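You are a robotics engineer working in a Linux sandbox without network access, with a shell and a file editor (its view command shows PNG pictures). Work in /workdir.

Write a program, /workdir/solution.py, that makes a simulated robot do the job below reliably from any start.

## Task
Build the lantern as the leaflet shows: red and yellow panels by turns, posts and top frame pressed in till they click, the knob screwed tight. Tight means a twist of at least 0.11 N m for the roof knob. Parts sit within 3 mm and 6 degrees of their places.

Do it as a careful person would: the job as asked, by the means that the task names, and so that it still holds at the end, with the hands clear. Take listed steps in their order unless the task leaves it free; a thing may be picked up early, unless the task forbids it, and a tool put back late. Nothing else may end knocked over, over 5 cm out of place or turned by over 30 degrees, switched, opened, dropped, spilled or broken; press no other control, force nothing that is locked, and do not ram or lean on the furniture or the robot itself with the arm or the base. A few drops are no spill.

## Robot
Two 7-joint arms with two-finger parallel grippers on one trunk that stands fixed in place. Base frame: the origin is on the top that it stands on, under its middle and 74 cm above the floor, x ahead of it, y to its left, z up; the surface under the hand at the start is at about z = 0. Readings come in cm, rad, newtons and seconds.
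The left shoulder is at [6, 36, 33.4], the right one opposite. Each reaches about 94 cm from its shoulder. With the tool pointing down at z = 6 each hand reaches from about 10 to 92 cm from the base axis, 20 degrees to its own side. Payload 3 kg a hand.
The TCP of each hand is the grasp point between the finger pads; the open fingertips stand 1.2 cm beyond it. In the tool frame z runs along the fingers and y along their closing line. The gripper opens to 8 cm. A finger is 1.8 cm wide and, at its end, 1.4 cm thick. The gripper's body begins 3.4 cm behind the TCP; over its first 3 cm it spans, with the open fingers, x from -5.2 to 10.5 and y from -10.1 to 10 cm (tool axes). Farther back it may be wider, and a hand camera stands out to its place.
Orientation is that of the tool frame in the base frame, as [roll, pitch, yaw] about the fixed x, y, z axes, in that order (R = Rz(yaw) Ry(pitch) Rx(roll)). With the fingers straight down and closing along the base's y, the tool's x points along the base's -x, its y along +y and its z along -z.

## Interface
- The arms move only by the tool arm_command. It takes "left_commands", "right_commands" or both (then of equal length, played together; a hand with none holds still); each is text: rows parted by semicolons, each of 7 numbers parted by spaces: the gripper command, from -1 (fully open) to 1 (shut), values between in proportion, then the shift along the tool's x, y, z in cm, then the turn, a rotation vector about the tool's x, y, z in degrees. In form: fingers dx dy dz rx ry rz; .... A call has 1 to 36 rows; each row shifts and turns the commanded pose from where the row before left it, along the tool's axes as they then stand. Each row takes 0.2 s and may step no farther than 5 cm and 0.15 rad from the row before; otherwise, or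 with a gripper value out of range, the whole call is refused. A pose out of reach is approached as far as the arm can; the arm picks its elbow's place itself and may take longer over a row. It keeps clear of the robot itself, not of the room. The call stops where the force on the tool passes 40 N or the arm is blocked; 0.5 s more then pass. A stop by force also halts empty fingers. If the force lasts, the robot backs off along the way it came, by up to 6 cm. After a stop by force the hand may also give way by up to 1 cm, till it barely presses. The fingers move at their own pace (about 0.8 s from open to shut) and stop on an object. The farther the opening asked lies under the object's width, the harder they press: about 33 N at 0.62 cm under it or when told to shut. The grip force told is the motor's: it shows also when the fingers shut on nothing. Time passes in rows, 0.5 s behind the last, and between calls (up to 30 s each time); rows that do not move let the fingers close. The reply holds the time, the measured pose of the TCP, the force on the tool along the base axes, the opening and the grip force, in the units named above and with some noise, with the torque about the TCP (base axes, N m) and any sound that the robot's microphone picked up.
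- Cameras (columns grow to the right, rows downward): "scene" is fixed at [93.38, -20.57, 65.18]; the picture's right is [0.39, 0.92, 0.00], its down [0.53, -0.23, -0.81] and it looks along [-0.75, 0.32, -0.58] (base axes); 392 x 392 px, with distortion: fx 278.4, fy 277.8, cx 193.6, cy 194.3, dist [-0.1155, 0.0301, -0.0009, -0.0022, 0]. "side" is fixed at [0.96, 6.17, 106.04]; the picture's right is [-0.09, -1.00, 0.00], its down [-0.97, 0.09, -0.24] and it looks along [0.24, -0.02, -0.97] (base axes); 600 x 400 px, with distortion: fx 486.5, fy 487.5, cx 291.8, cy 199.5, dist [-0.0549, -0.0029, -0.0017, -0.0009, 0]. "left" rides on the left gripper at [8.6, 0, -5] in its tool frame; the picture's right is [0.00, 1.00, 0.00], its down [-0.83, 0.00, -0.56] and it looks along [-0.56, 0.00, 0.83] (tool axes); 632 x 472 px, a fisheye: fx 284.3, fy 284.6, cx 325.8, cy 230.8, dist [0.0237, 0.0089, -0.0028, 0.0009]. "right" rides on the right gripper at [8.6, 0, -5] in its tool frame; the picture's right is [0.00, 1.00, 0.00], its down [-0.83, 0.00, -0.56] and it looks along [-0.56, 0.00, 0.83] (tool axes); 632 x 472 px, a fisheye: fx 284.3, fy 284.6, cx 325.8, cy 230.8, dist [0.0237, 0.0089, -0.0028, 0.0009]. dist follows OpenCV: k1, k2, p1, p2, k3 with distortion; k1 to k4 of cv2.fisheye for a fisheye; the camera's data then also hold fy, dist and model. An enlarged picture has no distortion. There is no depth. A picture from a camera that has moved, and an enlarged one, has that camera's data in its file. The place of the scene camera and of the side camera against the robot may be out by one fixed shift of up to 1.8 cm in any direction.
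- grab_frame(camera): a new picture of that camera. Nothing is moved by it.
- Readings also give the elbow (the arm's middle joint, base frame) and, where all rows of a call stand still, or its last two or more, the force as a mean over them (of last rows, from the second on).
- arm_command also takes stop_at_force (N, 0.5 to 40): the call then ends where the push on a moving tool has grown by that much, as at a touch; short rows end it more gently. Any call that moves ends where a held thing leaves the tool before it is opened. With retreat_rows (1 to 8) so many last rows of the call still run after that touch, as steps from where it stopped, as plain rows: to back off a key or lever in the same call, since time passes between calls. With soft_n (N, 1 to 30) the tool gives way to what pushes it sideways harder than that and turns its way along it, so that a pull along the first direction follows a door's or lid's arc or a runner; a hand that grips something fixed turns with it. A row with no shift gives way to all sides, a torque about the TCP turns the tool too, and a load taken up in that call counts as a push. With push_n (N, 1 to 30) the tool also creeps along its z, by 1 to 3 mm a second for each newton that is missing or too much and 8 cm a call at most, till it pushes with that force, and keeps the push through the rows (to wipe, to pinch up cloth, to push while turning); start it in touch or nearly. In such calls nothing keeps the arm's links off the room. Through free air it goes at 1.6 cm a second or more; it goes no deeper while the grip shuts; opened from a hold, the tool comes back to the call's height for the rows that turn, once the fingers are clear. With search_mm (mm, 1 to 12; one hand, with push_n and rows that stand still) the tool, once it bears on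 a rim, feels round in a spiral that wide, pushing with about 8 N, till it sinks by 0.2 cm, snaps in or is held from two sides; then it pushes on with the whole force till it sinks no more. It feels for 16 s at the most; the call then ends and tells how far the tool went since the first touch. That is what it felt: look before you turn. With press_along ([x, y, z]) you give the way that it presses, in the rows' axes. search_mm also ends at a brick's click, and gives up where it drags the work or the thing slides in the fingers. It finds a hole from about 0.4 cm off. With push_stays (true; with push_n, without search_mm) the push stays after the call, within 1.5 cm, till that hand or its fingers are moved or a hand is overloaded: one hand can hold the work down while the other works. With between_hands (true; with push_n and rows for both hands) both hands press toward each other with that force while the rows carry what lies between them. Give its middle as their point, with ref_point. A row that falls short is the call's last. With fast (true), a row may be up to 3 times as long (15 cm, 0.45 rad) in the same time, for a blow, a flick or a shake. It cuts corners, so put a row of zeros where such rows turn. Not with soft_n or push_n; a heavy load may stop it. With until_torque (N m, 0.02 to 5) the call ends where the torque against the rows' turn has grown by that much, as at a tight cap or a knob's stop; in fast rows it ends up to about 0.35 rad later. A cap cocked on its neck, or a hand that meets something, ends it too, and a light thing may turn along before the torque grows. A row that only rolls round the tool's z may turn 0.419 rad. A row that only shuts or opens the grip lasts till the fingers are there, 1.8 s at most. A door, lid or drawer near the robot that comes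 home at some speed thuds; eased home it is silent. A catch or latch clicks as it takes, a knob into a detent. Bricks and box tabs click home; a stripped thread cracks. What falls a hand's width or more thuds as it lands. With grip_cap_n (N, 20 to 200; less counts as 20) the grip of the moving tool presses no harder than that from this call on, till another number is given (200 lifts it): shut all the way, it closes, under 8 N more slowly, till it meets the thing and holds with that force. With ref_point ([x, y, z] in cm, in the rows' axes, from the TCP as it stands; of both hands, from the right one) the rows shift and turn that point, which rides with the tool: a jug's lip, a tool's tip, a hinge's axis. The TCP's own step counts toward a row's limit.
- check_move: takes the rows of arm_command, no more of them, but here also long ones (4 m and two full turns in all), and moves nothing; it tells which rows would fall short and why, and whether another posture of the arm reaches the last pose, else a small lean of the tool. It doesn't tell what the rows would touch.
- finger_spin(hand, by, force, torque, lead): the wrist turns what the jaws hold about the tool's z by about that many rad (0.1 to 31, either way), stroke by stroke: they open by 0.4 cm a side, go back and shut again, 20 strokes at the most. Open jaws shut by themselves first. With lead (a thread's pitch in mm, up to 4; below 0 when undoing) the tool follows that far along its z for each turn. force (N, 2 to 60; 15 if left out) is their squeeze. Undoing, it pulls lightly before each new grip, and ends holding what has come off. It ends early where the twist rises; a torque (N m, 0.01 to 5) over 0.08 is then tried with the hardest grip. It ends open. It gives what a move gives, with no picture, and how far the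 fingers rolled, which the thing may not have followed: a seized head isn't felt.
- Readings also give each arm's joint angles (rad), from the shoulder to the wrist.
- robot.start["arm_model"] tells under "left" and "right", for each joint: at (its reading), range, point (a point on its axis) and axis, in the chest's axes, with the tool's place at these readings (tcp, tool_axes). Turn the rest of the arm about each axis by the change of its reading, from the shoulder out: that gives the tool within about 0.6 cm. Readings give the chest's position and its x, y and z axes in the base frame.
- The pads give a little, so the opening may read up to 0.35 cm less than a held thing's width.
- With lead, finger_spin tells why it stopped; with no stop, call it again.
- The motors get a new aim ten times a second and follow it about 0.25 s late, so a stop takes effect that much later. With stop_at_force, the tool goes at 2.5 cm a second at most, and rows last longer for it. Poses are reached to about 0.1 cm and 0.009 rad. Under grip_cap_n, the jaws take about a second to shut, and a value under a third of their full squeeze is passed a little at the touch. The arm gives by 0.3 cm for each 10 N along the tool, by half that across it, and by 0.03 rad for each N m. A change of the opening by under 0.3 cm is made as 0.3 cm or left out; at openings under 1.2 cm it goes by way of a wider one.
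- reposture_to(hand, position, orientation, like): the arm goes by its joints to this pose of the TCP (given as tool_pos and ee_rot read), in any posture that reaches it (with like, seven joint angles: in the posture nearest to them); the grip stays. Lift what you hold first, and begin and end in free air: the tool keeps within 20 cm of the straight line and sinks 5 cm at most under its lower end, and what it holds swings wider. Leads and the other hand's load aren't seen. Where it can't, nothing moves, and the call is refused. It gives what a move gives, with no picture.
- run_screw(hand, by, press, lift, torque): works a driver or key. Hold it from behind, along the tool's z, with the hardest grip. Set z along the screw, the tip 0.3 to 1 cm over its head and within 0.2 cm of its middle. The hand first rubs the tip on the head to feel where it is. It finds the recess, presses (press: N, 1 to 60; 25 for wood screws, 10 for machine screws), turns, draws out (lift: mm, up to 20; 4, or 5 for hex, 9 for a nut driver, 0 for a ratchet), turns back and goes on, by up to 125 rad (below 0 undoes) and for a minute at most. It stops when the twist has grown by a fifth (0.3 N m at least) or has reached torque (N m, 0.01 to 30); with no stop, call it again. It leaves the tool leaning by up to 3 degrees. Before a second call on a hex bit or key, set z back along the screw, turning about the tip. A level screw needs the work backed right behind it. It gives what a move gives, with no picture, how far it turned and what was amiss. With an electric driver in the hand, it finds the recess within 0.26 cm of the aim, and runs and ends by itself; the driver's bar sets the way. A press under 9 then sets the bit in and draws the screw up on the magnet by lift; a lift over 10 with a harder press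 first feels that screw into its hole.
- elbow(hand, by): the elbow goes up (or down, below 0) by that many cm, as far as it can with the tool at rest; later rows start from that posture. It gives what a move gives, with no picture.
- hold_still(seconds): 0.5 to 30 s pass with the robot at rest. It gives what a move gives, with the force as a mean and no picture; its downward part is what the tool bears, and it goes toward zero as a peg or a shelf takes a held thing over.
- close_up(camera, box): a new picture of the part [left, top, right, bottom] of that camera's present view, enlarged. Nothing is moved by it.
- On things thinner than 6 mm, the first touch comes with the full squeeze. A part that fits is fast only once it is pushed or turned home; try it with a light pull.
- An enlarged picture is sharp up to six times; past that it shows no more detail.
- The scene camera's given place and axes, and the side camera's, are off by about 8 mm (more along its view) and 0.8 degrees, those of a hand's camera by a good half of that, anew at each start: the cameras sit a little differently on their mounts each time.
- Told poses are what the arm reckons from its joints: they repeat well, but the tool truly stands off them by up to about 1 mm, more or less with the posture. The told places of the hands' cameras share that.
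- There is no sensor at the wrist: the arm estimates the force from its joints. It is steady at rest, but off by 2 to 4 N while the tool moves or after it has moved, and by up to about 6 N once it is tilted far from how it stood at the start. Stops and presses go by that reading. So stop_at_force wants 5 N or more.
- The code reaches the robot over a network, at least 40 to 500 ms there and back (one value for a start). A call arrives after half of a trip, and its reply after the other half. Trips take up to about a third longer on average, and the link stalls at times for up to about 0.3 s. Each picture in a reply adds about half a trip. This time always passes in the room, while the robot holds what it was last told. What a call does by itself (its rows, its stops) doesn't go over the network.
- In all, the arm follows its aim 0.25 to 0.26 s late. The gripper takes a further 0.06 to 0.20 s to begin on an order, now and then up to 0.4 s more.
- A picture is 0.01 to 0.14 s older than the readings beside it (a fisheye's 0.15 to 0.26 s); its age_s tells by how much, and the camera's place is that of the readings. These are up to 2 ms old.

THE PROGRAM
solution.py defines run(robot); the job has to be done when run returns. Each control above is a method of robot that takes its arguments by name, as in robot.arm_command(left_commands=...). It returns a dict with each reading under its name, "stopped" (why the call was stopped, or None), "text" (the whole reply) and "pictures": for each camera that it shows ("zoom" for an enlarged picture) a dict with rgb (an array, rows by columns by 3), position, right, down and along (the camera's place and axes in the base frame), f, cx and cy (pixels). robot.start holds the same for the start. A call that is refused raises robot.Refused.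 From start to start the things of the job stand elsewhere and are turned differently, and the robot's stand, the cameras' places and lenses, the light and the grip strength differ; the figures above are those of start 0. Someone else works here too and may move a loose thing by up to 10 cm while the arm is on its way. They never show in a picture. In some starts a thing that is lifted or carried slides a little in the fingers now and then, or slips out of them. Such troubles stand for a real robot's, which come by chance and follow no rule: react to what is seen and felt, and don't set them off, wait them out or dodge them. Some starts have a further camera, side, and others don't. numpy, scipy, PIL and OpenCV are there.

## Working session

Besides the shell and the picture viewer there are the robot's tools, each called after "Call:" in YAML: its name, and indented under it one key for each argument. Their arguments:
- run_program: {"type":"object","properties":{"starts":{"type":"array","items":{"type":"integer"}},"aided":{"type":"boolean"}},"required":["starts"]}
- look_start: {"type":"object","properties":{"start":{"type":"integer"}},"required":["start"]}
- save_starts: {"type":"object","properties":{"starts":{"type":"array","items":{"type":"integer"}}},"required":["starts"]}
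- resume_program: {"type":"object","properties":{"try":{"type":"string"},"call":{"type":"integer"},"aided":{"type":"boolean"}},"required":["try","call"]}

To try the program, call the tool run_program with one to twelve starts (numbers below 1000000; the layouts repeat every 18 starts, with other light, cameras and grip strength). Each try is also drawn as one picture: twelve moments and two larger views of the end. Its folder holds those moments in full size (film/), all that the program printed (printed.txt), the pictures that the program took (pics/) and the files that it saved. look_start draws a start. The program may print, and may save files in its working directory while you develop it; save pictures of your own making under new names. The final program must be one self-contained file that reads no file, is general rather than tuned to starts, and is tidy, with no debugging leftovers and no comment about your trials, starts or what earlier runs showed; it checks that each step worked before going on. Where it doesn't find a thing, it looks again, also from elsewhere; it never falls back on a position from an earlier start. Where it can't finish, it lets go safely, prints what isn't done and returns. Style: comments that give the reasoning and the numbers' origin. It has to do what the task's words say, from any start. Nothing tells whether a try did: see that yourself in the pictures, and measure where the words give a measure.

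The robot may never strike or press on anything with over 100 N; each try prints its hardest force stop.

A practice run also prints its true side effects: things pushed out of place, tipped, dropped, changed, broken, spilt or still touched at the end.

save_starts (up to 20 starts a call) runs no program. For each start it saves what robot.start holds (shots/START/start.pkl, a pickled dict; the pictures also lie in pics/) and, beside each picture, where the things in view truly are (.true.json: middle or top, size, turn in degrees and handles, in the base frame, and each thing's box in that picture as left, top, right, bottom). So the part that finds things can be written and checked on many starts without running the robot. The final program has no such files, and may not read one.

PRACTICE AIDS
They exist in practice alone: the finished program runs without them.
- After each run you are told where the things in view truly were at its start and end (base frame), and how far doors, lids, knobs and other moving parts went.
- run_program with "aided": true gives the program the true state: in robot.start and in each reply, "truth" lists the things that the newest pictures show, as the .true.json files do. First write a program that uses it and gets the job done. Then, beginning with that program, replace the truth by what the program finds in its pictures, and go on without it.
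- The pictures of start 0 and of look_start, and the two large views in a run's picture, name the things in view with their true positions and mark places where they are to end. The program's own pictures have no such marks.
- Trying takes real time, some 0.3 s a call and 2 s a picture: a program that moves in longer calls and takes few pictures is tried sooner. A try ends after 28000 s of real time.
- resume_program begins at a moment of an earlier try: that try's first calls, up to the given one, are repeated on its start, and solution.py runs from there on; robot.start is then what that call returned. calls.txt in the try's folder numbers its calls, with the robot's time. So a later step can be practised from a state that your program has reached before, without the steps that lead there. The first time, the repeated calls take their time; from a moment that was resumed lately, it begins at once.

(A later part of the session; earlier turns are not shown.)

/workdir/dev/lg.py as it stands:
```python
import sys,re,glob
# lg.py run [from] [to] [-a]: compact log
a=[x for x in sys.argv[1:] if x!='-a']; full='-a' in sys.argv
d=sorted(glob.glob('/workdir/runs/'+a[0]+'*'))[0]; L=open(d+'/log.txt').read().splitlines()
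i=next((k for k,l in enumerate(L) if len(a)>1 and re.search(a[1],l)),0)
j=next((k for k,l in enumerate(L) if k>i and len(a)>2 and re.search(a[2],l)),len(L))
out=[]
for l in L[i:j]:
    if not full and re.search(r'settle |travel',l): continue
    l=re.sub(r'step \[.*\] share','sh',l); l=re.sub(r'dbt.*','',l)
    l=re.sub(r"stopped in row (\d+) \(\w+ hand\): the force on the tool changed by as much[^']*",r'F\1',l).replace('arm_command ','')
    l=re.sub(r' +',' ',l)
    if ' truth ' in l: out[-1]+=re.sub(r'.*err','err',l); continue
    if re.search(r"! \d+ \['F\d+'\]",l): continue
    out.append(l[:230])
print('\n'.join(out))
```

```bash
cd /workdir; sed -n 330,620p src/7_job.py; cat src/0_dev.txt; cat dev/build.py; cat dev/harness.txt; cat /tmp/h2.py | head -20
```

```text
            thing.fell_at(Thing(kind, way.arm.pose @ way.hold).middle)
            if way.seat is not None and length((thing.middle - way.goal[:3, 3])[:2]) < (4 if kind.small else 9):
                thing.perch = way.goal
            raise Setback(f"the {kind.name} slipped out")

    def carry(self, thing, goal):
        arm = self.held.arm
        try:
            if length(arm.pose[:2, 3] - goal[:2, 3]) < 5 and length(step_between(arm.pose, goal)[3:]) < 0.15:
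                arm.follow([raised(arm.pose, goal[2, 3] - arm.pose[2, 3]), goal])
            else:
                self.planner.travel(arm, goal, (thing, self.held))
            arm.rest()
        finally:
            self.check_hold(thing)

    def aim(self, thing, doubtful=False):
        """Hovers by the goal, and measures both the part in the fingers and the lantern."""
        arm, kind, lantern = self.held.arm, thing.kind, self.table.lantern
        for attempt in range(3):
            way = self.held
            hover = raised(way.goal, kind.fitting.hover) @ inverse(way.hold)
            if way.seat is not None and kind in (FRAME, ROOF):
                # These hide the lantern under them, so it is sighted past their side.
                hover = self.planner.aside(arm, raised(hover, 2), (15 + 2 * attempt) * hover[:3, 1], thing)
            elif way.seat is not None:
                # A panel's dark foot shows against the table, but not against the slot and the posts.
                outward = 4 * (way.width < 0.5) * unit((way.goal - lantern.pose)[:3, 3] * [1, 1, 0])
                hover = self.planner.overlooking(arm, shift(*outward) @ hover, RED.fitting.hover - kind.fitting.hover)
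            self.carry(thing, hover)
            self.held = way = way._replace(hold=self.eyes.sight_hold(arm, thing, way.hold, doubtful))
            self.check_hold(thing)
            if way.seat is None:
                return
            self.eyes.sight_lantern(arm, thing, moved_balls(arm.pose @ way.hold, kind.spheres))
            self.held = way._replace(goal=lantern.pose @ way.seat)
            if lantern.known:
                return
        raise Setback("the lantern can't be made out")

    def lower(self, thing, offsets):
        """Lowers the part by feel and presses it home; returns whether it got there. Each time
        that it meets the rim instead, it is lifted and tried at the next offset."""
        way, fitting, clicks = self.held, thing.kind.fitting, self.link.clicks
        arm, aimed = way.arm, way.goal @ inverse(way.hold)
        depth = fitting.depth if way.seat is not None else 1.6 * self.table.is_stand(thing.kind, way.goal)

        def above():
            self.check_hold(thing)
            return arm.pose[2, 3] - aimed[2, 3]

        def home():
            if way.seat is None:
                return above() < 0.6
            return self.link.clicks > clicks if fitting.clicks else abs(above()) < min(0.3, 0.6 * fitting.depth)

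        if length(arm.pose[:2, 3] - aimed[:2, 3]) > 1.5:
            arm.follow([raised(aimed, above())])
        if fitting.hover > depth + 3:
            arm.settle(raised(aimed, fitting.hover - 0.5), 0.05)
        for offset in offsets:
            tool = shift(*way.goal[:3, :3] @ offset) @ aimed
            if not arm.follow([raised(tool, depth + 0.4)], stop_at_force=8):
                arm.settle(raised(tool, depth + 0.4))
                arm.follow([raised(tool, -0.8)], stop_at_force=8)
            note(" touch", above(), offset[:2], step_between(tool, arm.pose)[:2], arm.reading("contact_force"))  #DEV
            if not home() and -0.3 < above() < depth - 0.12:
                # It has found the chamfer, so a firm push can only bring it home.
                arm.follow([raised(arm.pose, -above() - 1.5)], stop_at_force=fitting.force)
                arm.rest()
                note(" pressed", above(), step_between(tool, arm.pose)[:2], arm.reading("contact_force"), self.link.clicks)  #DEV
            if home() or not 0.1 < above() < depth + 0.4:
                break
            arm.follow([raised(arm.pose, depth + 1.0 - above())])
        return home()

    def put(self, thing, seats):
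        """Brings the held part to its goal and lets go. The offsets that it tries are steps of about
        the play that the parts have; a panel has the least of it across its faces."""
        arm, kind = self.held.arm, thing.kind
        for misses, along in enumerate((0, 0, 0.15, -0.15)):
            self.aim(thing, doubtful=misses % 2 == 1)
            if not self.planner.still_fits(thing, self.held):
                self.held = self.planner.choose_again(thing, self.held, seats) or self.held
                self.aim(thing)
            if isinstance(kind, Panel):
                offsets = lattice([along], [0, 0.13, -0.13, 0.26, -0.26], [0])
            else:
                offsets = [np.zeros(3), *circle(0.13 + 0.05 * misses, 0, 4, 45 * misses)]
            # A first miss on the lantern, which is measured afresh, more likely comes from a slide.
            if self.lower(thing, offsets if misses or self.held.seat is None else offsets[:1]):
                break
        else:
            raise Setback(f"the {kind.name} doesn't go in")
        way, tool = self.held, arm.pose
        if kind is KNOB and way.seat is not None:
            way = self.screw(way)
        thing.pose = way.goal
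        self.let_go(way)
        if way.seat is None:
            thing.known = self.table.racked(thing)
            thing.set_down += 1
        else:
            if not kind.fitting.clicks and kind is not KNOB:
                self.verify(thing, way, tool)
            self.table.things.remove(thing)
            self.table.lantern.kind = Lantern((*self.table.lantern.kind.parts, (kind, way.seat)))

    def let_go(self, way):
        arm, self.held = way.arm, None
        if way.width < 0.5:
            # A panel tips over against its slot's wall from 1.6 degrees on. Jaws that open by only
            # 0.16 cm a side keep it under that till it has come to rest.
            arm.set_width(0.62)
            self.link.call("hold_still", seconds=1)
            arm.follow([raised(arm.pose, height) for height in np.arange(0.5, 3.1, 0.5)])
        else:
            arm.set_width(min(OPEN, way.width + 2 * FINGER_ROOM))
            arm.follow([raised(arm.pose, 3)], stop_at_force=12)
        arm.fingers = -1.0 if way.width > 2 else arm.fingers
        arm.follow([raised(arm.pose, LOOK_DISTANCE - 3)])

    def verify(self, thing, way, tool):
        """Looks whether a part that doesn't click sits in its place. A panel that leans is taken
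        again with the tool pose it went in with, which sets it upright."""
        arm, panel, missed = way.arm, way.width < 0.5, 0
        for _ in range(5):
            arm.fingers, look = -1.0, raised(tool, LOOK_DISTANCE)
            if panel or missed:
                arm.follow([self.planner.aside(arm, look, (5 + 2 * missed) * look[:3, 1], thing)])
            arm.rest()
            pose = self.eyes.sight_seated(arm, thing)
            if pose is None:
                missed += 1
                if missed == 3:
                    # It was felt to go home, so it counts as out only if it shows somewhere else.
                    thing.known = False
                    if self.eyes.locate(thing) and length(thing.middle - Thing(thing.kind, way.goal).middle) > 1.5:
                        raise Setback(f"the {thing.kind.name} hasn't stayed in its place")
                    return
            elif panel and angle_between(pose[:3, 2], UP) > 2:
                note("  LEANS")  #DEV
                arm.fingers = 1 - 2.4 / 4       # its top may be 0.7 cm aside
                arm.follow([look])
                arm.settle(raised(tool, 4))
                if not arm.follow([tool], stop_at_force=8):
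                    arm.set_width(0)
                self.let_go(way)
            else:
                return

    def screw(self, way):
        """Turns the knob down its thread, stroke by stroke; returns the way with its new seat.

        The hand pushes down as it turns, or the whole lantern would turn along from 0.15 N m on.
        The torque reading is noisy and now and then ends a stroke for nothing, so the knob counts
        as home only when two more strokes meet the same twist at once."""
        arm, turned, firm = way.arm, 0.0, 0
        axis, height = shift(*(arm.pose @ way.hold)[:2, 3]), arm.pose[2, 3]

        def stroke(degrees, **options):
            room, local = arm.roll_room(), inverse(axis) @ arm.pose
            stopped = arm.follow([axis @ turn("z", -angle) @ local for angle in np.arange(0, min(room, degrees), 7)],
                                 push_n=10, **options)
            note(" stroke", room, room - arm.roll_room(), turned, stopped and stopped[:18], describe(arm.pose), arm.reading("wrist_torque"), arm.reading("contact_force"), arm.width, [(o["centre"], o["yaw"]) for o in arm.link.readings.get("truth", []) if "base" in o["name"]])  #DEV
            return room - arm.roll_room(), stopped

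        def regrip():
            # Once the push is off, the hand sinks, so it is brought back to the knob's height.
            arm.set_width(way.width + 0.8)
            arm.roll(arm.roll_room() - STROKE)
            sunk = THREAD_DEPTH * min(1.0, turned / THREAD_TURN)
            tool = axis @ shift(0, 0, height - sunk) @ downward(heading(-arm.pose[:3, 0]))
            arm.follow([raised(tool, 1.0), tool])
            arm.settle(tool, 0.06)
            arm.set_width(0)
            note(" regrip", describe(arm.pose), arm.width)  #DEV
            if abs(arm.width - way.width) > 0.3:
                raise Unfinished("the knob isn't between the fingers")

        for _ in range(30):
            gained, stopped = stroke(STROKE, until_torque=TWIST)
            turned += gained
            firm = firm + 1 if stopped and gained < 12 else int(bool(stopped))
            if firm >= 3 and turned > 0.7 * THREAD_TURN:
                break
            regrip()
        else:
            raise Unfinished("the knob doesn't get tight")
        # A last pull, which needs no sensing: squeezing with 20 N, the jaws slip at about 0.29 N m.
        stroke(25, grip_cap_n=20)
        seat = raised(way.seat, -THREAD_DEPTH)
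        return way._replace(seat=seat, goal=self.table.lantern.pose @ seat)

    def put_back(self, thing):
        """Frees the hand by the way that is surest to be open: back to where the part came from."""
        self.held = self.held._replace(goal=thing.pose, seat=None)
        try:
            self.put(thing, [])
        except Setback:
            if self.held:
                thing.pose = self.set_down()

    def set_down(self):
        """Lets go of the held part where it first touches, straight below; returns its pose there."""
        way = self.held
        way.arm.follow([raised(way.arm.pose, -way.arm.pose[2, 3])], stop_at_force=6)
        pose = way.arm.pose @ way.hold
        self.let_go(way)
        return pose

    def move(self, thing, seats):
        """Moves the thing into one of the seats, or else to a place that allows a better grip.
        Returns False if there is no way to take it."""
        way = None
        try:
            for stray in (self.table.lantern, thing):
                if not stray.known and not self.eyes.locate(stray):
                    raise Unfinished(f"the {stray.kind.name} can't be found")
            way = self.planner.choose(thing, seats)
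            if way is None:
                thing.known = False
                return False
            self.pick(thing, way)
            self.put(thing, seats)
        except Setback as setback:
            print(f"Trying again: {setback}.")
            note("SETBACK", setback)  #DEV
            if self.held:
                self.put_back(thing)
            if way:
                thing.failed.append((way.arm, way.tool))
            thing.known = False
        return True

    def install(self, kind, seats):
        """Puts one more part of this kind into one of the seats."""
        free = [seat for seat in seats if not self.table.lantern.kind.has(kind, seat)]
        for _ in range(14):
            # Taking the farthest first frees the racks' far places for those that need a new grip.
            thing = max(self.table.of(kind), key=lambda t: (not self.table.racked(t) or t.set_down > 0, t.pose[0, 3]))
            note("=====", kind.name, describe(thing.pose), self.link.readings["clock"], "call", self.link.count); checkpoint(self)  #DEV
            mover = thing
            for _ in range(3):      # what is in its way may be hemmed in too
                if mover is None or self.move(mover, free if mover is thing else []):
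                    break
                mover = self.planner.in_the_way(mover)
                note("in the way", mover and mover.kind.name, mover and describe(mover.pose))  #DEV
            if thing not in self.table.things:
                return
        raise Unfinished(f"the {kind.name} couldn't be put in")

    def survey(self):
        for _ in range(4):
            try:
                return self.eyes.survey()
            except Setback as setback:
                print(f"Looking again: {setback}.")
                note("SETBACK", setback)  #DEV
        raise Unfinished("the parts can't be made out")

    def missing(self):
        """The names of the parts that aren't in yet."""
        built = self.table.lantern.kind if self.table.lantern else Lantern()
        return [kind.name for kind, seats in STEPS for seat in seats if not built.has(kind, seat)]

    def finish(self):
        """Sets down whatever is still held, and takes both hands away."""
        if self.held:
            self.set_down()
        try:
            self.planner.use(None)
        except Setback as setback:
            print(f"The hands stay where they are: {setback}.")


def run(robot):
    builder = Builder(robot)
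    try:
        builder.survey()
        for kind, seats in STEPS:
            for _ in seats:
                builder.install(kind, seats)
        print("The lantern is built.")
    except Unfinished as reason:
        print(f"Stopped, as {reason}. Not put in: {', '.join(builder.missing())}.")
    builder.finish()

import pickle as _pickle, time as _time
_LOG = open("log.txt", "w"); _T0 = _time.time(); _N = [0]; _FITS = []
np.set_printoptions(precision=3, suppress=True, linewidth=200)
def note(*a):
    print("%4.0f" % (_time.time() - _T0), *[round(float(v), 3) if isinstance(v, (float, np.floating)) else v for v in a], file=_LOG, flush=True)
def describe(p):
    t = angle_between(p[:3, 2], UP)
    if t > 80 and p[2, 2] < 0.1 and abs(np.linalg.det(p[:3, :3])) > 0:
        return "(%.2f %.2f %.2f t%.1f h%.0f y%.0f)" % (*p[:3, 3], 180 - t, heading(-p[:3, 2]), heading(np.cross(p[:3, 1], UP)))
    return "(%.2f %.2f %.2f T%.1f y%.1f)" % (*p[:3, 3], t, heading(p[:3, 0]))
def overlay(kind, prior, pose, fit, views, sigma, spheres, tag=""):
    _N[0] += 1
    note("  fit#%d" % _N[0], kind.name, tag, describe(pose), "step", fit.step[:3].round(2), np.degrees(fit.step[3:6]).round(1), "share %.2f n%d" % (fit.share, fit.count), "dbt", fit.doubt[:3].round(2))
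    ims = []
    for v in views:
        im = v.picture["rgb"].copy()
        e = kind.outline(apply(inverse(pose), v.eye[None])[0]); P = apply(pose, e.points)
        for p, h in zip(v.project(P), hidden(v.eye, P, np.vstack([spheres, v.blockers]))):
            if abs(p).max() < 3000: cv2.circle(im, tuple(int(a) for a in p * 16), 14, (255, 0, 255) if h else (0, 255, 0), -1, cv2.LINE_AA, 4)
        ims.append(im)
    cv2.imwrite("fit%03d.jpg" % _N[0], np.hstack(ims)[..., ::-1], [cv2.IMWRITE_JPEG_QUALITY, 85])
    _FITS.append(dict(n=_N[0], kind=kind.name, tag=tag, prior=prior, pose=pose, sigma=sigma, spheres=spheres.astype(np.float32),
                      parts=[(k.name, s) for k, s in getattr(kind, "parts", [])],
                      views=[dict(number=v.number, pose=v.pose, told=v.told, blockers=v.blockers.astype(np.float32), truth=v.truth, tool=v.tool, meta={k: x for k, x in v.picture.items() if k != "rgb"}) for v in views]))
    _pickle.dump(_FITS[-1], open("fit%03d.pkl" % _N[0], "wb"))
    t = views[-1].truth
    if t and tag == "" and kind.name == "lantern": note("      lean", [(o["name"][:4], o["tilt"]) for o in t if "panel" in o["name"] and length(np.array(o["centre"][:2]) - pose[:2, 3]) < 7], [(o["centre"], o["yaw"]) for o in t if "base" in o["name"]])
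    if t and kind.name != "lantern":
        m = apply(pose, np.array([[0, 0, {"post": 6.05, "candle": 3.5, "candle holder": 1.4, "base": 1.2, "roof": 2.3, "knob": 1.9, "top frame": 3.4}.get(kind.name, 5.5)]]))[0]
        b = min(t, key=lambda o: length(np.array(o["centre"]) - m))
        note("      truth", b["name"], "err", (m - b["centre"]).round(2), "tilt", b["tilt"], "yaw", b["yaw"])
def checkpoint(b):
    t = b.table
    _pickle.dump(dict(things=[(x.kind.name, x.pose.tolist(), bool(x.known), x.set_down) for x in t.things], parts=[(k.name, p.tolist()) for k, p in t.lantern.kind.parts],
                      stands={k.name: np.array(v).tolist() for k, v in t.stands.items()}, arms=[(a.mount.tolist(), a.table.tolist(), a.fingers, a in b.planner.busy) for a in b.arms],
                      readings={k: np.array(v).tolist() for k, v in b.link.readings.items() if k.startswith(("left_", "right_", "clock"))}, count=b.link.count), open("cp%04d.pkl" % b.link.count, "wb"))
import glob,sys,pickle,re
# build.py [final | resume RUN CALL | extra.py]
a=sys.argv[1:]; dev=a[:1]!=['final']
parts=[open(f).read() for f in sorted(glob.glob('/workdir/src/*.py'))]
if dev: parts.insert(1,open('/workdir/src/0_dev.txt').read())
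s='\n'.join(p.strip('\n')+'\n\n' for p in parts).rstrip('\n')+'\n'
if not dev: s=''.join(l for l in s.splitlines(True) if '#DEV' not in l)
if a[:1]==['resume']:
    d=glob.glob('/workdir/runs/'+a[1]+'*')[0]; cp=pickle.load(open(f'{d}/cp{int(a[2]):04d}.pkl','rb'))
    pic=pickle.load(open('/workdir/shots/0/start.pkl','rb'))
    s+='''
_CP = %r
def _restore(robot):
    K = {k.name: k for k in (TRAY, LEAFLET, BASE, HOLDER, CANDLE, POST, RED, YELLOW, FRAME, ROOF, KNOB)}
    start = dict(_CP["readings"]); start.update(robot.start); start["pictures"] = {h: robot.grab_frame(camera=h)["pictures"][h] for h in ("left", "right")}
    class R:
        def __getattr__(s, n): return start if n == "start" else getattr(robot, n)
    b = Builder(R()); t = b.table; b.link.count = _CP["count"] + 2; b.link.pictures = 2
    K["lantern"] = Lantern(tuple((K[n], np.array(p)) for n, p in _CP["parts"]))
    for n, p, known, sd in _CP["things"]:
        t.things.append(Thing(K[n], np.array(p), known)); t.things[-1].set_down = sd
    t.lantern = t.of(K["lantern"])[0]; t.stands = {K[n]: list(np.array(v)) for n, v in _CP["stands"].items()}; t.stands[YELLOW] = t.stands[RED]
    b.planner.busy = set()
    for arm, (m, c, f, busy) in zip(b.arms, _CP["arms"]):
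        arm.mount, arm.table, arm.fingers = np.array(m), np.array(c), f
        if busy: b.planner.busy.add(arm)
    return b
def run(robot):
    b = _restore(robot); left = %d
    try:
        for kind, seats in STEPS:
            for _ in range(b.missing().count(kind.name)):
                if left: b.install(kind, seats); left -= 1
    except Unfinished as r: print("Stopped", r)
    b.finish()
'''%(cp,int(a[3]) if len(a)>3 and a[3].isdigit() else 99)
if a and a[-1].endswith('.py'): s+=open(a[-1]).read()
open('/workdir/solution.py','w').write(s); compile(s,'solution.py','exec'); print(len(s.splitlines()),'lines')

_BASES = {0: [31.3, 5.1], 1: [41.2, 0.1], 2: [36.3, 0.5], 3: [33.5, -0.4], 4: [39.3, -10.6], 5: [38.5, -10.5], 6: [35.8, 0.6], 7: [33.1, -4.9], 8: [33.8, 6.5], 9: [27.5, 5.7], 10: [30.5, 4.4], 11: [36.5, 5.5], 12: [32.5, -0.9], 13: [39.4, -6.1], 14: [35.4, -10.0], 15: [36.5, -4.8], 16: [39.0, 0.0], 17: [27.8, -5.6]}
def _layout(robot):
    base = [o for o in robot.start["truth"] if "base" in o["name"]][0]["centre"]
    return min(_BASES, key=lambda l: length(np.array(base[:2]) - _BASES[l]))
_PLAN, _BUILDER = [], []
def _let_fall(arm, poses, part, width):
    rows = rows_through(poses, arm.fingers); k = int(part * (len(rows) - 1))
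    rows = rows[:k] + rows_through(poses[k:k + 3], 1 - min(8, width + 1.5) / 4)
    for j in range(0, len(rows), 36): arm.link.call("arm_command", **{f"{arm.name}_commands": ";".join(rows[j:j + 36])})
    arm.rest(); arm.set_width(0)
_travel = Planner.travel
def _dropping(self, arm, goal, load=None):
    if load and _PLAN and _PLAN[0][0] is load[0].kind and load[1].seat is not None and not (isinstance(_PLAN[0][1], float) and _PLAN[0][1] > 1):
        _, part = _PLAN.pop(0)
        if isinstance(part, tuple):
            note("FAKE MOVE", part)
            lantern = self.table.lantern; lantern.pose = shift(*part) @ lantern.pose
            _BUILDER[0].held = _BUILDER[0].held._replace(goal=lantern.pose @ load[1].seat)
            return _travel(self, arm, shift(*part) @ goal, load)
        if part > 0:
            _let_fall(arm, subdivided([arm.pose, *self.route(arm, goal, load)], 4.5, 7.5), part, load[1].width)
            note("FORCED DROP", load[0].kind.name, describe(arm.pose @ load[1].hold))
            raise Setback("forced")
    _travel(self, arm, goal, load)
Planner.travel = _dropping
_lower = Builder.lower
def _lowering(self, thing, offsets):
    way = self.held
    if _PLAN and _PLAN[0][0] is thing.kind and way.seat is not None and isinstance(_PLAN[0][1], float) and _PLAN[0][1] > 1:
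        _, part = _PLAN.pop(0); arm = way.arm; aimed = way.goal @ inverse(way.hold)
        poses = subdivided([arm.pose, raised(aimed, arm.pose[2, 3] - aimed[2, 3]), raised(aimed, thing.kind.fitting.depth + 0.5)], 1.5, 7.5)
        _let_fall(arm, poses, part - 1, way.width)
        note("FORCED DROP", thing.kind.name, describe(arm.pose @ way.hold))
        self.check_hold(thing)
    return _lower(self, thing, offsets)
Builder.lower = _lowering
_whole = run
def _drops(robot, plan, kinds=None):
    _PLAN[:] = plan
    b = Builder(robot); _BUILDER.append(b)
    try:
        b.survey()
        for kind in kinds or [kind for kind, seats in STEPS for _ in seats]:
            try: b.install(kind, dict(STEPS)[kind])
            except Unfinished as reason:
                print("Stopped", reason); note("STOPPED", reason)
                if b.held or not kinds: break
                for t in b.table.of(kind):
                    if not b.table.racked(t): t.kind = Blot(kind)
    except Unfinished as reason:
        print("Stopped", reason); note("STOPPED", reason)
    b.finish()

_BASES = {0: [31.3, 5.1], 1: [41.2, 0.1], 2: [36.3, 0.5], 3: [33.5, -0.4], 4: [39.3, -10.6], 5: [38.5, -10.5], 6: [35.8, 0.6], 7: [33.1, -4.9], 8: [33.8, 6.5], 9: [27.5, 5.7], 10: [30.5, 4.4], 11: [36.5, 5.5], 12: [32.5, -0.9], 13: [39.4, -6.1], 14: [35.4, -10.0], 15: [36.5, -4.8], 16: [39.0, 0.0], 17: [27.8, -5.6]}
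def _layout(robot):
    base = [o for o in robot.start["truth"] if "base" in o["name"]][0]["centre"]
    return min(_BASES, key=lambda l: length(np.array(base[:2]) - _BASES[l]))
_PLAN, _BUILDER = [], []
def _let_fall(arm, poses, part, width):
    rows = rows_through(poses, arm.fingers); k = int(part * (len(rows) - 1))
    rows = rows[:k] + rows_through(poses[k:k + 3], 1 - min(8, width + 1.5) / 4)
    for j in range(0, len(rows), 36): arm.link.call("arm_command", **{f"{arm.name}_commands": ";".join(rows[j:j + 36])})
    arm.rest(); arm.set_width(0)
_travel = Planner.travel
def _dropping(self, arm, goal, load=None):
    if load and _PLAN and _PLAN[0][0] is load[0].kind and load[1].seat is not None and not (isinstance(_PLAN[0][1], float) and _PLAN[0][1] > 1):
        _, part = _PLAN.pop(0)
        if isinstance(part, tuple):
            note("FAKE MOVE", part)
            lantern = self.table.lantern; lantern.pose = shift(*part) @ lantern.pose
            _BUILDER[0].held = _BUILDER[0].held._replace(goal=lantern.pose @ load[1].seat)
            return _travel(self, arm, shift(*part) @ goal, load)
```

```bash
cd /workdir; cat runs/036_start59/printed.txt | cut -c1-200 | head -40; python3 dev/lg.py 036_start59 "===== red" | cut -c1-230 | grep -v "truth\|settle" | head -230
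```

```text
Trying again: the red panel slipped out.
Trying again: the yellow panel slipped out.
Trying again: the red panel slipped out.
Stopped the red panel couldn't be put in
Traceback (most recent call last):
  File "solution.py", line 2442, in run
    elif l == 5: _drops(robot, [(RED, 0.55), (YELLOW, 0.7), (RED, 0.4), (YELLOW, 0.9)], [RED, YELLOW, RED, YELLOW])
                 ~~~~~~^^^^^^^^^^^^^^^^^^^^^^^^^^^^^^^^^^^^^^^^^^^^^^^^^^^^^^^^^^^^^^^^^^^^^^^^^^^^^^^^^^^^^^^^^^^^
  File "solution.py", line 2430, in _drops
    try: b.install(kind, dict(STEPS)[kind])
         ~~~~~~~~~^^^^^^^^^^^^^^^^^^^^^^^^^
  File "solution.py", line 2340, in install
    note("=====", kind.name, describe(thing.pose), self.link.readings["clock"], "call", self.link.count); checkpoint(self)  #DEV
                                                                                                          ~~~~~~~~~~^^^^^^
  File "solution.py", line 156, in checkpoint
    _pickle.dump(dict(things=[(x.kind.name, x.pose.tolist(), bool(x.known), x.set_down) for x in t.things], parts=[(k.name, p.tolist()) for k, p in t.lantern.kind.parts],
                               ^^^^^^^^^^^
AttributeError: 'Blot' object has no attribute 'name'
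 74 ===== red panel (45.44 26.85 0.60 T0.0 y89.2) 127.6 call 71
 78 WAY 1.9 left (45.44 26.85 9.50 t0.0 h89 y-91) -> (33.23 -10.42 10.10 t0.0 h88 y-92) True 0.3
 81 fit#9 red panel (45.14 27.15 0.60 T1.3 y89.4) sh 1.00 n50 err [-0.03 0.04 -0. ] tilt 1 yaw -90.0
 85 gripped red panel 0.24 [-0.069 -0. -0.044]
 87 ! 82 ['heard: thud']
 88 FORCED DROP red panel (37.34 4.66 12.29 T0.3 y88.9)
 88 SETBACK the red panel slipped out
 88 ===== red panel (31.87 4.66 0.15 t90.0 h-180 y45) 159.1 call 84
 93 seek red panel (38.74 9.11 0.75 t90.0 h1 y-134) 0.827
 100 seek red panel (26.59 8.11 0.75 t90.0 h-176 y49) 0.874
 104 fit#10 red panel framed (38.80 8.45 0.81 t89.8 h-1 y112) sh 0.43 n64 err [-0.1 -0.17 -0.81] tilt 98 yaw -89.0
 104 fit#11 red panel framed (26.63 8.63 0.78 t90.2 h179 y111) sh 0.39 n58 err [-1.27 -0.15 -0.81] tilt 98 yaw -89.0
 104 fit#12 red panel framed (27.80 8.54 0.78 t90.0 h-178 y13) sh 0.45 n66 err [-0.11 0.07 -0.82] tilt 98 yaw -89.0
 104 fit#13 red panel framed (38.83 8.99 0.81 t89.8 h2 y85) sh 0.51 n76 err [-0.07 0.07 -0.81] tilt 98 yaw -89.0
 104 fit#14 red panel framed (38.75 8.73 2.26 t82.5 h1 y121) sh 0.95 n141 err [-0.1 -0.05 -0.05] tilt 98 yaw -89.0
 104 fit#15 red panel framed (26.69 8.53 0.74 T82.6 y91.5) sh 0.81 n120 err [-1.25 -0.09 -0.16] tilt 98 yaw -89.0
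 104 identify red panel (38.75 8.73 2.26 t82.5 h1 y121) 0.953 0.957 #15
 109 WAY 14.3 right (31.81 8.62 2.54 t27.8 h-170 y1) -> (40.26 -14.13 8.05 t70.0 h118 y118) True 4.4
 114 fit#16 red panel (39.02 8.80 2.32 t82.8 h1 y122) sh 0.80 n59 err [0.16 0.03 0.02] tilt 98 yaw -89.0
 121 gripped red panel 4.36 [-0.115 0. -0.179]
 128 fit#17 red panel framed (35.11 -4.51 16.23 T1.1 y28.3) sh 0.92 n68 err [ 0.06 0. -0.07] tilt 1 yaw 28.0
 130 fit#18 lantern (38.67 -10.61 0.03 T0.0 y28.3) sh 0.56 n41 
 130 lean [('fish', 1)] [([38.5, -10.5, 1.2], -92.0)]
 140 touch -0.102 [0. 0.] [-0.015 -0.007] [3.1 0.4 1.3]
 143 fit#19 red panel (41.11 -15.16 1.21 T1.3 y28.3) sh 1.00 n60 err [ 0.04 -0.06 0.01] tilt 1 yaw 28.0
 143 ===== yellow panel (49.64 26.80 0.60 T0.0 y89.2) 245.4 call 129
 147 WAY 0.7 left (49.64 26.80 9.50 t0.0 h89 y-91) -> (36.20 -6.03 10.12 t0.0 h111 y28) True 0.3
 152 fit#20 yellow panel (49.31 27.10 0.59 T1.6 y89.7) sh 1.00 n50 err [-0.14 0. -0.01] tilt 2 yaw -90.0
 155 gripped yellow panel 0.24 [-0.044 0. 0.013]
 158 ! 144 ['heard: thud']
 159 FORCED DROP yellow panel (37.75 4.00 14.07 T0.5 y-177.7)
 159 SETBACK the yellow panel slipped out
 159 ===== yellow panel (32.20 4.00 0.15 t90.0 h-180 y45) 280.4 call 146
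 160 twisted [-0.049 -0.211 0.85 2.52 0.22 0.768 0.672]
 161 UNTWIST left (41.99 4.04 39.97 t0.1 h151 y-45) [ 0.7 -0.243 0.023 2.162 0.005 1.22 -0.07 ]
 166 seek yellow panel (38.71 7.99 0.15 t90.0 h81 y-54) 0.704
 175 seek yellow panel (39.39 -2.87 2.20 t90.0 h-80 y100) 0.55
 178 fit#21 yellow panel framed (37.40 -6.81 2.77 t86.2 h-95 y27) sh 0.81 n120 err [-0.15 -1.14 0.11] tilt 86 yaw -5.0
 178 fit#22 yellow panel framed (38.39 5.29 1.94 t93.9 h85 y27) sh 0.93 n138 err [-0.06 0.02 0.01] tilt 86 yaw -5.0
 178 identify yellow panel (38.39 5.29 1.94 t93.9 h85 y27) 0.932 0.771 #22
 183 WAY 8.1 right (37.94 -0.18 2.31 t16.3 h-103 y85) -> (36.20 -6.03 6.72 t70.0 h118 y118) True 4.4
 187 fit#23 yellow panel (38.52 5.40 1.95 t93.9 h85 y26) sh 0.88 n65 err [0.06 0.13 0.03] tilt 86 yaw -5.0
 190 gripped yellow panel 4.36 [-0.13 0. -0.505]
 196 fit#24 yellow panel framed (34.74 -3.33 16.28 T0.7 y28.0) sh 0.37 n17 err [-0.03 -0.04 -0.22] tilt 0 yaw 30.0
 207 fit#25 yellow panel framed (34.72 -3.34 16.31 T0.7 y28.1) sh 0.48 n42 err [-0.04 -0.05 -0.19] tilt 0 yaw 30.0
 207 fit#26 yellow panel framed (34.72 -3.34 16.38 T0.6 y28.2) sh 0.52 n46 err [-0.03 -0.04 -0.12] tilt 0 yaw 30.0
 207 fit#27 yellow panel framed (34.63 -3.53 14.44 T1.5 y28.6) sh 0.47 n37 err [-0.05 -0.08 -2.06] tilt 0 yaw 30.0
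 208 fit#28 lantern (38.68 -10.65 0.03 T0.0 y28.2) sh 0.83 n91 
 208 lean [('fish', 1)] [([38.5, -10.5, 1.2], -92.0)]
 217 touch 0.905 [0. 0.] [ 0.007 -0.018] [ 2.1 0.5 -3.2]
 219 pressed -0.195 [-0.023 0.012] [ 1.1 0.9 -0.2] 0
 222 fit#29 yellow panel (36.23 -6.08 1.23 T1.8 y28.2) sh 0.31 n10 err [-0.05 0.07 0.03] tilt 0 yaw 29.0
 224 fit#30 yellow panel (36.22 -6.07 1.23 T3.6 y28.2) sh 0.62 n13 err [-0.14 0.24 0.02] tilt 0 yaw 29.0
 224 ===== red panel (32.84 27.02 0.60 T0.0 y89.2) 389.1 call 205
 225 WAY 2.6 right (32.84 27.02 9.50 t0.0 h-91 y89) -> (41.42 -6.24 10.13 t0.0 h104 y148) True 0.3
 229 fit#31 red panel (32.59 27.18 0.60 T1.4 y89.2) sh 1.00 n50 err [-0.05 -0.02 -0. ] tilt 1 yaw -90.0
 232 gripped red panel 0.24 [-0.008 0. 0.004]
 235 FORCED DROP red panel (35.37 12.69 8.52 T0.8 y104.0)
 235 SETBACK the red panel slipped out
 235 ===== red panel (29.80 12.71 0.15 t90.0 h-180 y45) 413.6 call 219
 240 seek red panel (34.87 16.24 0.75 t90.0 h-93 y132) 0.714
 246 seek red panel (34.64 16.33 0.75 t90.0 h-95 y130) 0.727
 249 fit#32 red panel framed (34.98 17.03 2.06 t90.7 h-91 y90) sh 0.85 n126 err [ 0.14 0.13 -0.08] tilt 90 yaw -1.0
 249 fit#33 red panel framed (35.12 29.16 2.25 t89.7 h89 y90) sh 0.81 n120 err [0.16 1.26 0.02] tilt 90 yaw -1.0
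 249 identify red panel (34.98 17.03 2.06 t90.7 h-91 y90) 0.851 0.879 #33
 249 in the way None None
 249 ===== red panel (34.98 17.03 2.06 t90.7 h-91 y90) 430.1 call 231
 255 seek red panel (35.92 28.52 0.75 t90.0 h87 y-48) 0.725
 262 seek red panel (34.34 16.35 0.75 t90.0 h-98 y127) 0.736
 265 fit#34 red panel framed (35.23 17.08 0.78 t90.0 h-91 y65) sh 0.53 n67 err [ 0.4 0.18 -1.42] tilt 90 yaw -1.0
 265 fit#35 red panel framed (35.38 29.19 0.77 t90.0 h89 y113) sh 0.50 n63 err [ 0.41 1.29 -1.43] tilt 90 yaw -1.0
 265 fit#36 red panel framed (35.23 17.08 0.78 t90.0 h-91 y74) sh 0.53 n67 err [ 0.4 0.18 -1.42] tilt 90 yaw -1.0
 265 fit#37 red panel framed (35.38 29.18 0.77 t90.0 h89 y94) sh 0.51 n64 err [ 0.41 1.28 -1.44] tilt 90 yaw -1.0
 265 fit#38 red panel framed (35.37 28.36 0.76 t90.0 h89 y77) sh 0.48 n62 err [ 0.4 0.46 -1.44] tilt 90 yaw -1.0
 265 fit#39 red panel framed (35.23 17.05 0.78 t90.0 h-91 y61) sh 0.53 n67 err [ 0.4 0.15 -1.42] tilt 90 yaw -1.0
 265 fit#40 red panel framed (34.98 27.97 2.12 t89.4 h89 y-90) sh 0.69 n102 err [ 0.02 0.07 -0.14] tilt 90 yaw -1.0
 265 fit#41 red panel framed (34.86 17.00 1.99 t90.5 h-91 y-90) sh 0.86 n127 err [ 0.03 0.1 -0.16] tilt 90 yaw -1.0
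 265 identify red panel (34.86 17.00 1.99 t90.5 h-91 y-90) 0.858 0.931 #41
 266 in the way None None
 266 ===== red panel (34.86 17.00 1.99 t90.5 h-91 y-90) 456.9 call 243
 271 seek red panel (34.51 16.30 0.75 t90.0 h-97 y128) 0.719
 278 seek red panel (34.49 16.23 0.75 t90.0 h-96 y129) 0.74
 281 fit#42 red panel framed (35.37 27.87 0.76 t89.9 h89 y179) sh 0.34 n45 err [ 0.41 -0.03 -1.45] tilt 90 yaw -1.0
 281 fit#43 red panel framed (35.24 16.22 0.76 t90.0 h-91 y2) sh 0.34 n45 err [ 0.4 -0.68 -1.44] tilt 90 yaw -1.0
 281 fit#44 red panel framed (35.25 17.08 0.77 t90.0 h-91 y-104) sh 0.38 n49 err [ 0.41 0.18 -1.43] tilt 90 yaw -1.0
 281 fit#45 red panel framed (35.39 29.13 0.76 t90.0 h89 y-80) sh 0.35 n45 err [ 0.43 1.23 -1.44] tilt 90 yaw -1.0
 281 fit#46 red panel framed (35.00 28.00 1.90 t88.7 h89 y-89) sh 0.66 n98 err [ 0.04 0.11 -0.43] tilt 90 yaw -1.0
 281 fit#47 red panel framed (34.87 17.01 1.94 t90.1 h-91 y-91) sh 0.86 n128 err [ 0.04 0.11 -0.25] tilt 90 yaw -1.0
 281 identify red panel (34.87 17.01 1.94 t90.1 h-91 y-91) 0.865 0.953 #47
 281 in the way None None
 281 ===== red panel (34.87 17.01 1.94 t90.1 h-91 y-91) 482.1 call 255
 286 seek red panel (34.73 15.97 0.75 t90.0 h-94 y131) 0.725
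 295 seek red panel (34.46 16.23 0.75 t90.0 h-96 y129) 0.738
 298 fit#48 red panel framed (35.22 17.10 0.76 t90.0 h-91 y-80) sh 0.37 n47 err [ 0.38 0.2 -1.44] tilt 90 yaw -1.0
 298 fit#49 red panel framed (35.37 29.45 0.76 t90.0 h89 y-169) sh 0.40 n51 err [ 0.4 1.55 -1.44] tilt 90 yaw -1.0
 298 fit#50 red panel framed (35.34 27.85 0.74 t90.1 h89 y15) sh 0.34 n44 err [ 0.38 -0.05 -1.45] tilt 90 yaw -1.0
 299 fit#51 red panel framed (35.21 16.78 0.75 t90.0 h-91 y-180) sh 0.35 n46 err [ 0.38 -0.12 -1.45] tilt 90 yaw -1.0
 299 fit#52 red panel framed (34.84 17.03 1.96 t90.1 h-91 y-91) sh 0.87 n129 err [ 0.01 0.13 -0.24] tilt 90 yaw -1.0
 299 fit#53 red panel framed (35.03 28.99 0.28 T82.6 y-175.3) sh 0.63 n93 err [ 0.03 1.13 -1.21] tilt 90 yaw -1.0
 299 identify red panel (34.84 17.03 1.96 t90.1 h-91 y-91) 0.872 0.957 #53
 299 in the way None None
 299 ===== red panel (34.84 17.03 1.96 t90.1 h-91 y-91) 506.9 call 267
 306 seek red panel (34.56 16.34 0.75 t90.0 h-95 y130) 0.716
 316 seek red panel (34.49 16.26 0.75 t90.0 h-96 y129) 0.75
 319 fit#54 red panel framed (35.24 17.10 0.75 t90.1 h-91 y-174) sh 0.37 n48 err [ 0.4 0.2 -1.44] tilt 90 yaw -1.0
 319 fit#55 red panel framed (35.38 29.46 0.76 t90.0 h89 y-161) sh 0.39 n50 err [ 0.42 1.56 -1.44] tilt 90 yaw -1.0
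 319 fit#56 red panel framed (35.36 27.85 0.75 t90.0 h89 y175) sh 0.34 n45 err [ 0.39 -0.04 -1.46] tilt 90 yaw -1.0
 319 fit#57 red panel framed (35.23 16.95 0.77 t90.0 h-91 y-37) sh 0.36 n47 err [ 0.4 0.05 -1.43] tilt 90 yaw -1.0
 319 fit#58 red panel framed (34.86 17.03 1.94 t90.1 h-91 y-91) sh 0.86 n128 err [ 0.03 0.13 -0.26] tilt 90 yaw -1.0
 319 fit#59 red panel framed (35.01 28.60 0.96 t91.2 h89 y-92) sh 0.71 n105 err [ 0.04 0.7 -1.13] tilt 90 yaw -1.0
 319 identify red panel (34.86 17.03 1.94 t90.1 h-91 y-91) 0.865 0.929 #59
 319 in the way None None
 319 ===== red panel (34.86 17.03 1.94 t90.1 h-91 y-91) 531.8 call 279
 326 seek red panel (34.95 15.93 0.75 t90.0 h-93 y132) 0.725
 334 seek red panel (34.47 16.27 0.75 t90.0 h-96 y129) 0.73
 337 fit#60 red panel framed (35.24 17.07 0.77 t90.0 h-91 y-40) sh 0.37 n48 err [ 0.41 0.17 -1.43] tilt 90 yaw -1.0
 337 fit#61 red panel framed (35.39 29.12 0.75 t90.1 h89 y-30) sh 0.38 n47 err [ 0.42 1.22 -1.44] tilt 90 yaw -1.0
 337 fit#62 red panel framed (35.37 27.84 0.75 t90.0 h89 y171) sh 0.33 n43 err [ 0.41 -0.06 -1.45] tilt 90 yaw -1.0
 338 fit#63 red panel framed (35.24 16.82 0.76 t90.0 h-91 y-32) sh 0.35 n45 err [ 0.41 -0.08 -1.44] tilt 90 yaw -1.0
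 338 fit#64 red panel framed (34.87 17.01 1.96 t90.1 h-91 y-91) sh 0.86 n128 err [ 0.04 0.11 -0.23] tilt 90 yaw -1.0
 338 fit#65 red panel framed (35.02 29.08 2.13 t89.9 h89 y-91) sh 0.81 n120 err [ 0.05 1.18 -0.08] tilt 90 yaw -1.0
 338 identify red panel (34.87 17.01 1.96 t90.1 h-91 y-91) 0.865 0.951 #65
 338 in the way None None
 338 ===== red panel (34.87 17.01 1.96 t90.1 h-91 y-91) 556.8 call 291
 346 seek red panel (34.76 16.38 0.75 t90.0 h-95 y130) 0.722
 356 seek red panel (34.51 16.19 0.75 t90.0 h-96 y129) 0.746
 360 fit#66 red panel framed (35.38 27.86 0.75 t90.0 h89 y10) sh 0.34 n45 err [ 0.42 -0.04 -1.45] tilt 90 yaw -1.0
 360 fit#67 red panel framed (35.25 16.47 0.74 t90.1 h-91 y174) sh 0.33 n43 err [ 0.42 -0.43 -1.46] tilt 90 yaw -1.0
 360 fit#68 red panel framed (35.26 17.09 0.76 t90.0 h-91 y-82) sh 0.39 n51 err [ 0.42 0.19 -1.44] tilt 90 yaw -1.0
 360 fit#69 red panel framed (34.65 29.14 0.75 t90.0 h89 y10) sh 0.31 n46 err [-0.33 1.24 -1.45] tilt 90 yaw -1.0
 360 fit#70 red panel framed (34.89 17.02 1.98 t90.0 h-91 y-91) sh 0.86 n128 err [ 0.05 0.12 -0.22] tilt 90 yaw -1.0
 360 fit#71 red panel framed (35.04 28.79 0.59 t93.7 h89 y-95) sh 0.68 n101 err [ 0.07 0.9 -1.25] tilt 90 yaw -1.0
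 360 identify red panel (34.89 17.02 1.98 t90.0 h-91 y-91) 0.865 0.922 #71
 360 in the way None None
 360 ===== red panel (34.89 17.02 1.98 t90.0 h-91 y-91) 581.9 call 303
 367 seek red panel (34.77 16.39 0.75 t90.0 h-94 y131) 0.717
 376 seek red panel (34.45 16.25 0.75 t90.0 h-96 y129) 0.739
 379 fit#72 red panel framed (35.23 17.09 0.76 t90.0 h-91 y176) sh 0.40 n51 err [ 0.4 0.19 -1.44] tilt 90 yaw -1.0
 379 fit#73 red panel framed (35.38 29.47 0.75 t90.0 h89 y-14) sh 0.39 n49 err [ 0.42 1.57 -1.45] tilt 90 yaw -1.0
 379 fit#74 red panel framed (35.23 17.07 0.77 t90.0 h-91 y-8) sh 0.36 n47 err [ 0.4 0.17 -1.43] tilt 90 yaw -1.0
 380 fit#75 red panel framed (35.38 29.13 0.76 t90.0 h89 y-48) sh 0.36 n46 err [ 0.41 1.23 -1.44] tilt 90 yaw -1.0
 380 fit#76 red panel framed (34.61 27.89 0.75 t90.0 h89 y-172) sh 0.30 n45 err [-0.37 -0.01 -1.46] tilt 90 yaw -1.0
 380 fit#77 red panel framed (34.45 16.53 0.73 t90.0 h-91 y160) sh 0.31 n46 err [-0.37 -0.37 -1.46] tilt 90 yaw -1.0
 380 fit#78 red panel framed (34.86 17.02 2.00 t89.9 h-91 y89) sh 0.87 n129 err [ 0.03 0.12 -0.21] tilt 90 yaw -1.0
 380 fit#79 red panel framed (35.01 29.09 2.15 t90.1 h89 y89) sh 0.81 n120 err [ 0.04 1.19 -0.05] tilt 90 yaw -1.0
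 380 identify red panel (34.86 17.02 2.00 t89.9 h-91 y89) 0.872 0.957 #79
 380 in the way None None
 380 ===== red panel (34.86 17.02 2.00 t89.9 h-91 y89) 606.9 call 315
 387 seek red panel (34.62 16.11 0.75 t90.0 h-95 y130) 0.72
 397 seek red panel (34.48 16.19 0.75 t90.0 h-96 y129) 0.73
 401 fit#80 red panel framed (34.59 27.86 0.74 t90.0 h89 y12) sh 0.31 n46 err [-0.38 -0.04 -1.46] tilt 90 yaw -1.0
 401 fit#81 red panel framed (35.21 16.42 0.74 t90.0 h-91 y164) sh 0.36 n47 err [ 0.38 -0.48 -1.46] tilt 90 yaw -1.0
 401 fit#82 red panel framed (35.22 17.05 0.76 t90.0 h-91 y-24) sh 0.38 n49 err [ 0.38 0.15 -1.44] tilt 90 yaw -1.0
 401 fit#83 red panel framed (35.36 28.71 0.75 t90.0 h89 y165) sh 0.36 n46 err [ 0.39 0.81 -1.45] tilt 90 yaw -1.0
 401 fit#84 red panel framed (34.84 17.02 1.91 t90.2 h-91 y90) sh 0.86 n128 err [ 0.01 0.12 -0.27] tilt 90 yaw -1.0
 401 fit#85 red panel framed (34.99 28.44 1.22 t88.5 h89 y91) sh 0.66 n97 err [ 0.03 0.55 -1.13] tilt 90 yaw -1.0
 401 identify red panel (34.84 17.02 1.91 t90.2 h-91 y90) 0.865 0.96 #85
 401 in the way None None
 401 ===== red panel (34.84 17.02 1.91 t90.2 h-91 y90) 632.2 call 327
 409 seek red panel (34.70 15.98 0.75 t90.0 h-94 y131) 0.725
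 419 seek red panel (34.50 16.24 0.75 t90.0 h-96 y129) 0.742
 422 fit#86 red panel framed (35.23 17.08 0.76 t90.0 h-91 y2) sh 0.35 n46 err [ 0.4 0.18 -1.44] tilt 90 yaw -1.0
 422 fit#87 red panel framed (35.38 29.13 0.76 t90.0 h89 y-96) sh 0.37 n47 err [ 0.41 1.23 -1.44] tilt 90 yaw -1.0
 422 fit#88 red panel framed (35.37 28.64 0.74 t90.0 h89 y128) sh 0.36 n46 err [ 0.4 0.74 -1.46] tilt 90 yaw -1.0
 422 fit#89 red panel framed (35.23 16.97 0.77 t90.0 h-91 y-44) sh 0.35 n46 err [ 0.4 0.07 -1.43] tilt 90 yaw -1.0
 423 fit#90 red panel framed (34.86 17.02 1.97 t90.2 h-91 y-91) sh 0.86 n128 err [ 0.03 0.12 -0.22] tilt 90 yaw -1.0
 423 fit#91 red panel framed (35.01 29.09 2.15 t89.8 h89 y-91) sh 0.81 n120 err [ 0.04 1.19 -0.06] tilt 90 yaw -1.0
 423 identify red panel (34.86 17.02 1.97 t90.2 h-91 y-91) 0.865 0.952 #91
 423 in the way None None
 423 ===== red panel (34.86 17.02 1.97 t90.2 h-91 y-91) 656.8 call 339
 430 seek red panel (35.83 28.28 0.75 t90.0 h83 y-52) 0.717
 441 seek red panel (34.46 16.28 0.75 t90.0 h-96 y129) 0.75
 445 fit#92 red panel framed (35.23 17.02 0.77 t90.0 h-91 y-30) sh 0.36 n47 err [ 0.4 0.12 -1.43] tilt 90 yaw -1.0
 445 fit#93 red panel framed (35.38 29.09 0.76 t90.0 h89 y-41) sh 0.37 n46 err [ 0.41 1.19 -1.44] tilt 90 yaw -1.0
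 445 fit#94 red panel framed (34.58 27.82 0.74 t90.0 h89 y30) sh 0.31 n46 err [-0.39 -0.08 -1.46] tilt 90 yaw -1.0
 446 fit#95 red panel framed (34.43 16.41 0.74 t90.1 h-91 y167) sh 0.30 n45 err [-0.4 -0.49 -1.46] tilt 90 yaw -1.0
 446 fit#96 red panel framed (34.86 17.00 1.93 t90.1 h-91 y-91) sh 0.86 n128 err [ 0.03 0.1 -0.25] tilt 90 yaw -1.0
 446 fit#97 red panel framed (35.01 29.07 2.11 t89.8 h89 y-90) sh 0.81 n120 err [ 0.04 1.17 -0.1 ] tilt 90 yaw -1.0
 446 identify red panel (34.86 17.00 1.93 t90.1 h-91 y-91) 0.865 0.956 #97
 446 in the way None None
 446 ===== red panel (34.86 17.00 1.93 t90.1 h-91 y-91) 682.0 call 351
 454 seek red panel (35.30 27.56 0.75 t90.0 h88 y-47) 0.716
 465 seek red panel (34.41 16.29 0.75 t90.0 h-97 y128) 0.74
 469 fit#98 red panel framed (35.22 17.11 0.76 t90.0 h-91 y178) sh 0.38 n49 err [ 0.39 0.21 -1.44] tilt 90 yaw -1.0
 469 fit#99 red panel framed (35.37 29.24 0.76 t90.0 h89 y173) sh 0.36 n46 err [ 0.4 1.34 -1.45] tilt 90 yaw -1.0
 469 fit#100 red panel framed (34.58 27.85 0.75 t90.0 h89 y152) sh 0.30 n45 err [-0.4 -0.05 -1.46] tilt 90 yaw -1.0
 469 fit#101 red panel framed (34.41 15.71 0.74 t90.0 h-91 y1) sh 0.30 n44 err [-0.41 -1.2 -1.47] tilt 90 yaw -1.0
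 469 fit#102 red panel framed (34.85 17.02 1.94 t90.1 h-91 y-91) sh 0.86 n128 err [ 0.02 0.12 -0.25] tilt 90 yaw -1.0
 469 fit#103 red panel framed (35.00 29.09 2.11 t89.8 h89 y-91) sh 0.81 n120 err [ 0.03 1.19 -0.11] tilt 90 yaw -1.0
 469 identify red panel (34.85 17.02 1.94 t90.1 h-91 y-91) 0.865 0.95 #103
 469 in the way None None
 469 ===== red panel (34.85 17.02 1.94 t90.1 h-91 y-91) 709.0 call 363
 477 seek red panel (35.55 27.98 0.75 t90.0 h86 y-49) 0.721
 487 seek red panel (34.42 16.31 0.75 t90.0 h-97 y128) 0.733
 492 fit#104 red panel framed (35.21 17.07 0.76 t90.0 h-91 y-179) sh 0.37 n48 err [ 0.38 0.17 -1.44] tilt 90 yaw -1.0
 492 fit#105 red panel framed (35.36 29.41 0.75 t90.0 h89 y34) sh 0.39 n49 err [ 0.4 1.51 -1.45] tilt 90 yaw -1.0
 492 fit#106 red panel framed (34.58 27.87 0.75 t90.0 h89 y165) sh 0.32 n47 err [-0.39 -0.03 -1.45] tilt 90 yaw -1.0
 492 fit#107 red panel framed (34.43 16.54 0.74 t90.0 h-91 y58) sh 0.33 n49 err [-0.4 -0.36 -1.46] tilt 90 yaw -1.0
 492 fit#108 red panel framed (34.84 17.04 1.96 t90.0 h-91 y-91) sh 0.86 n128 err [ 0.01 0.13 -0.24] tilt 90 yaw -1.0
 492 fit#109 red panel framed (34.99 29.11 2.12 t89.9 h89 y-91) sh 0.81 n120 err [ 0.02 1.21 -0.09] tilt 90 yaw -1.0
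 492 identify red panel (34.84 17.04 1.96 t90.0 h-91 y-91) 0.865 0.96 #109
 492 in the way None None
 492 STOPPED the red panel couldn't be put in
 492 ===== yellow panel (41.24 26.91 0.60 T0.0 y89.2) 734.5 call 375
```

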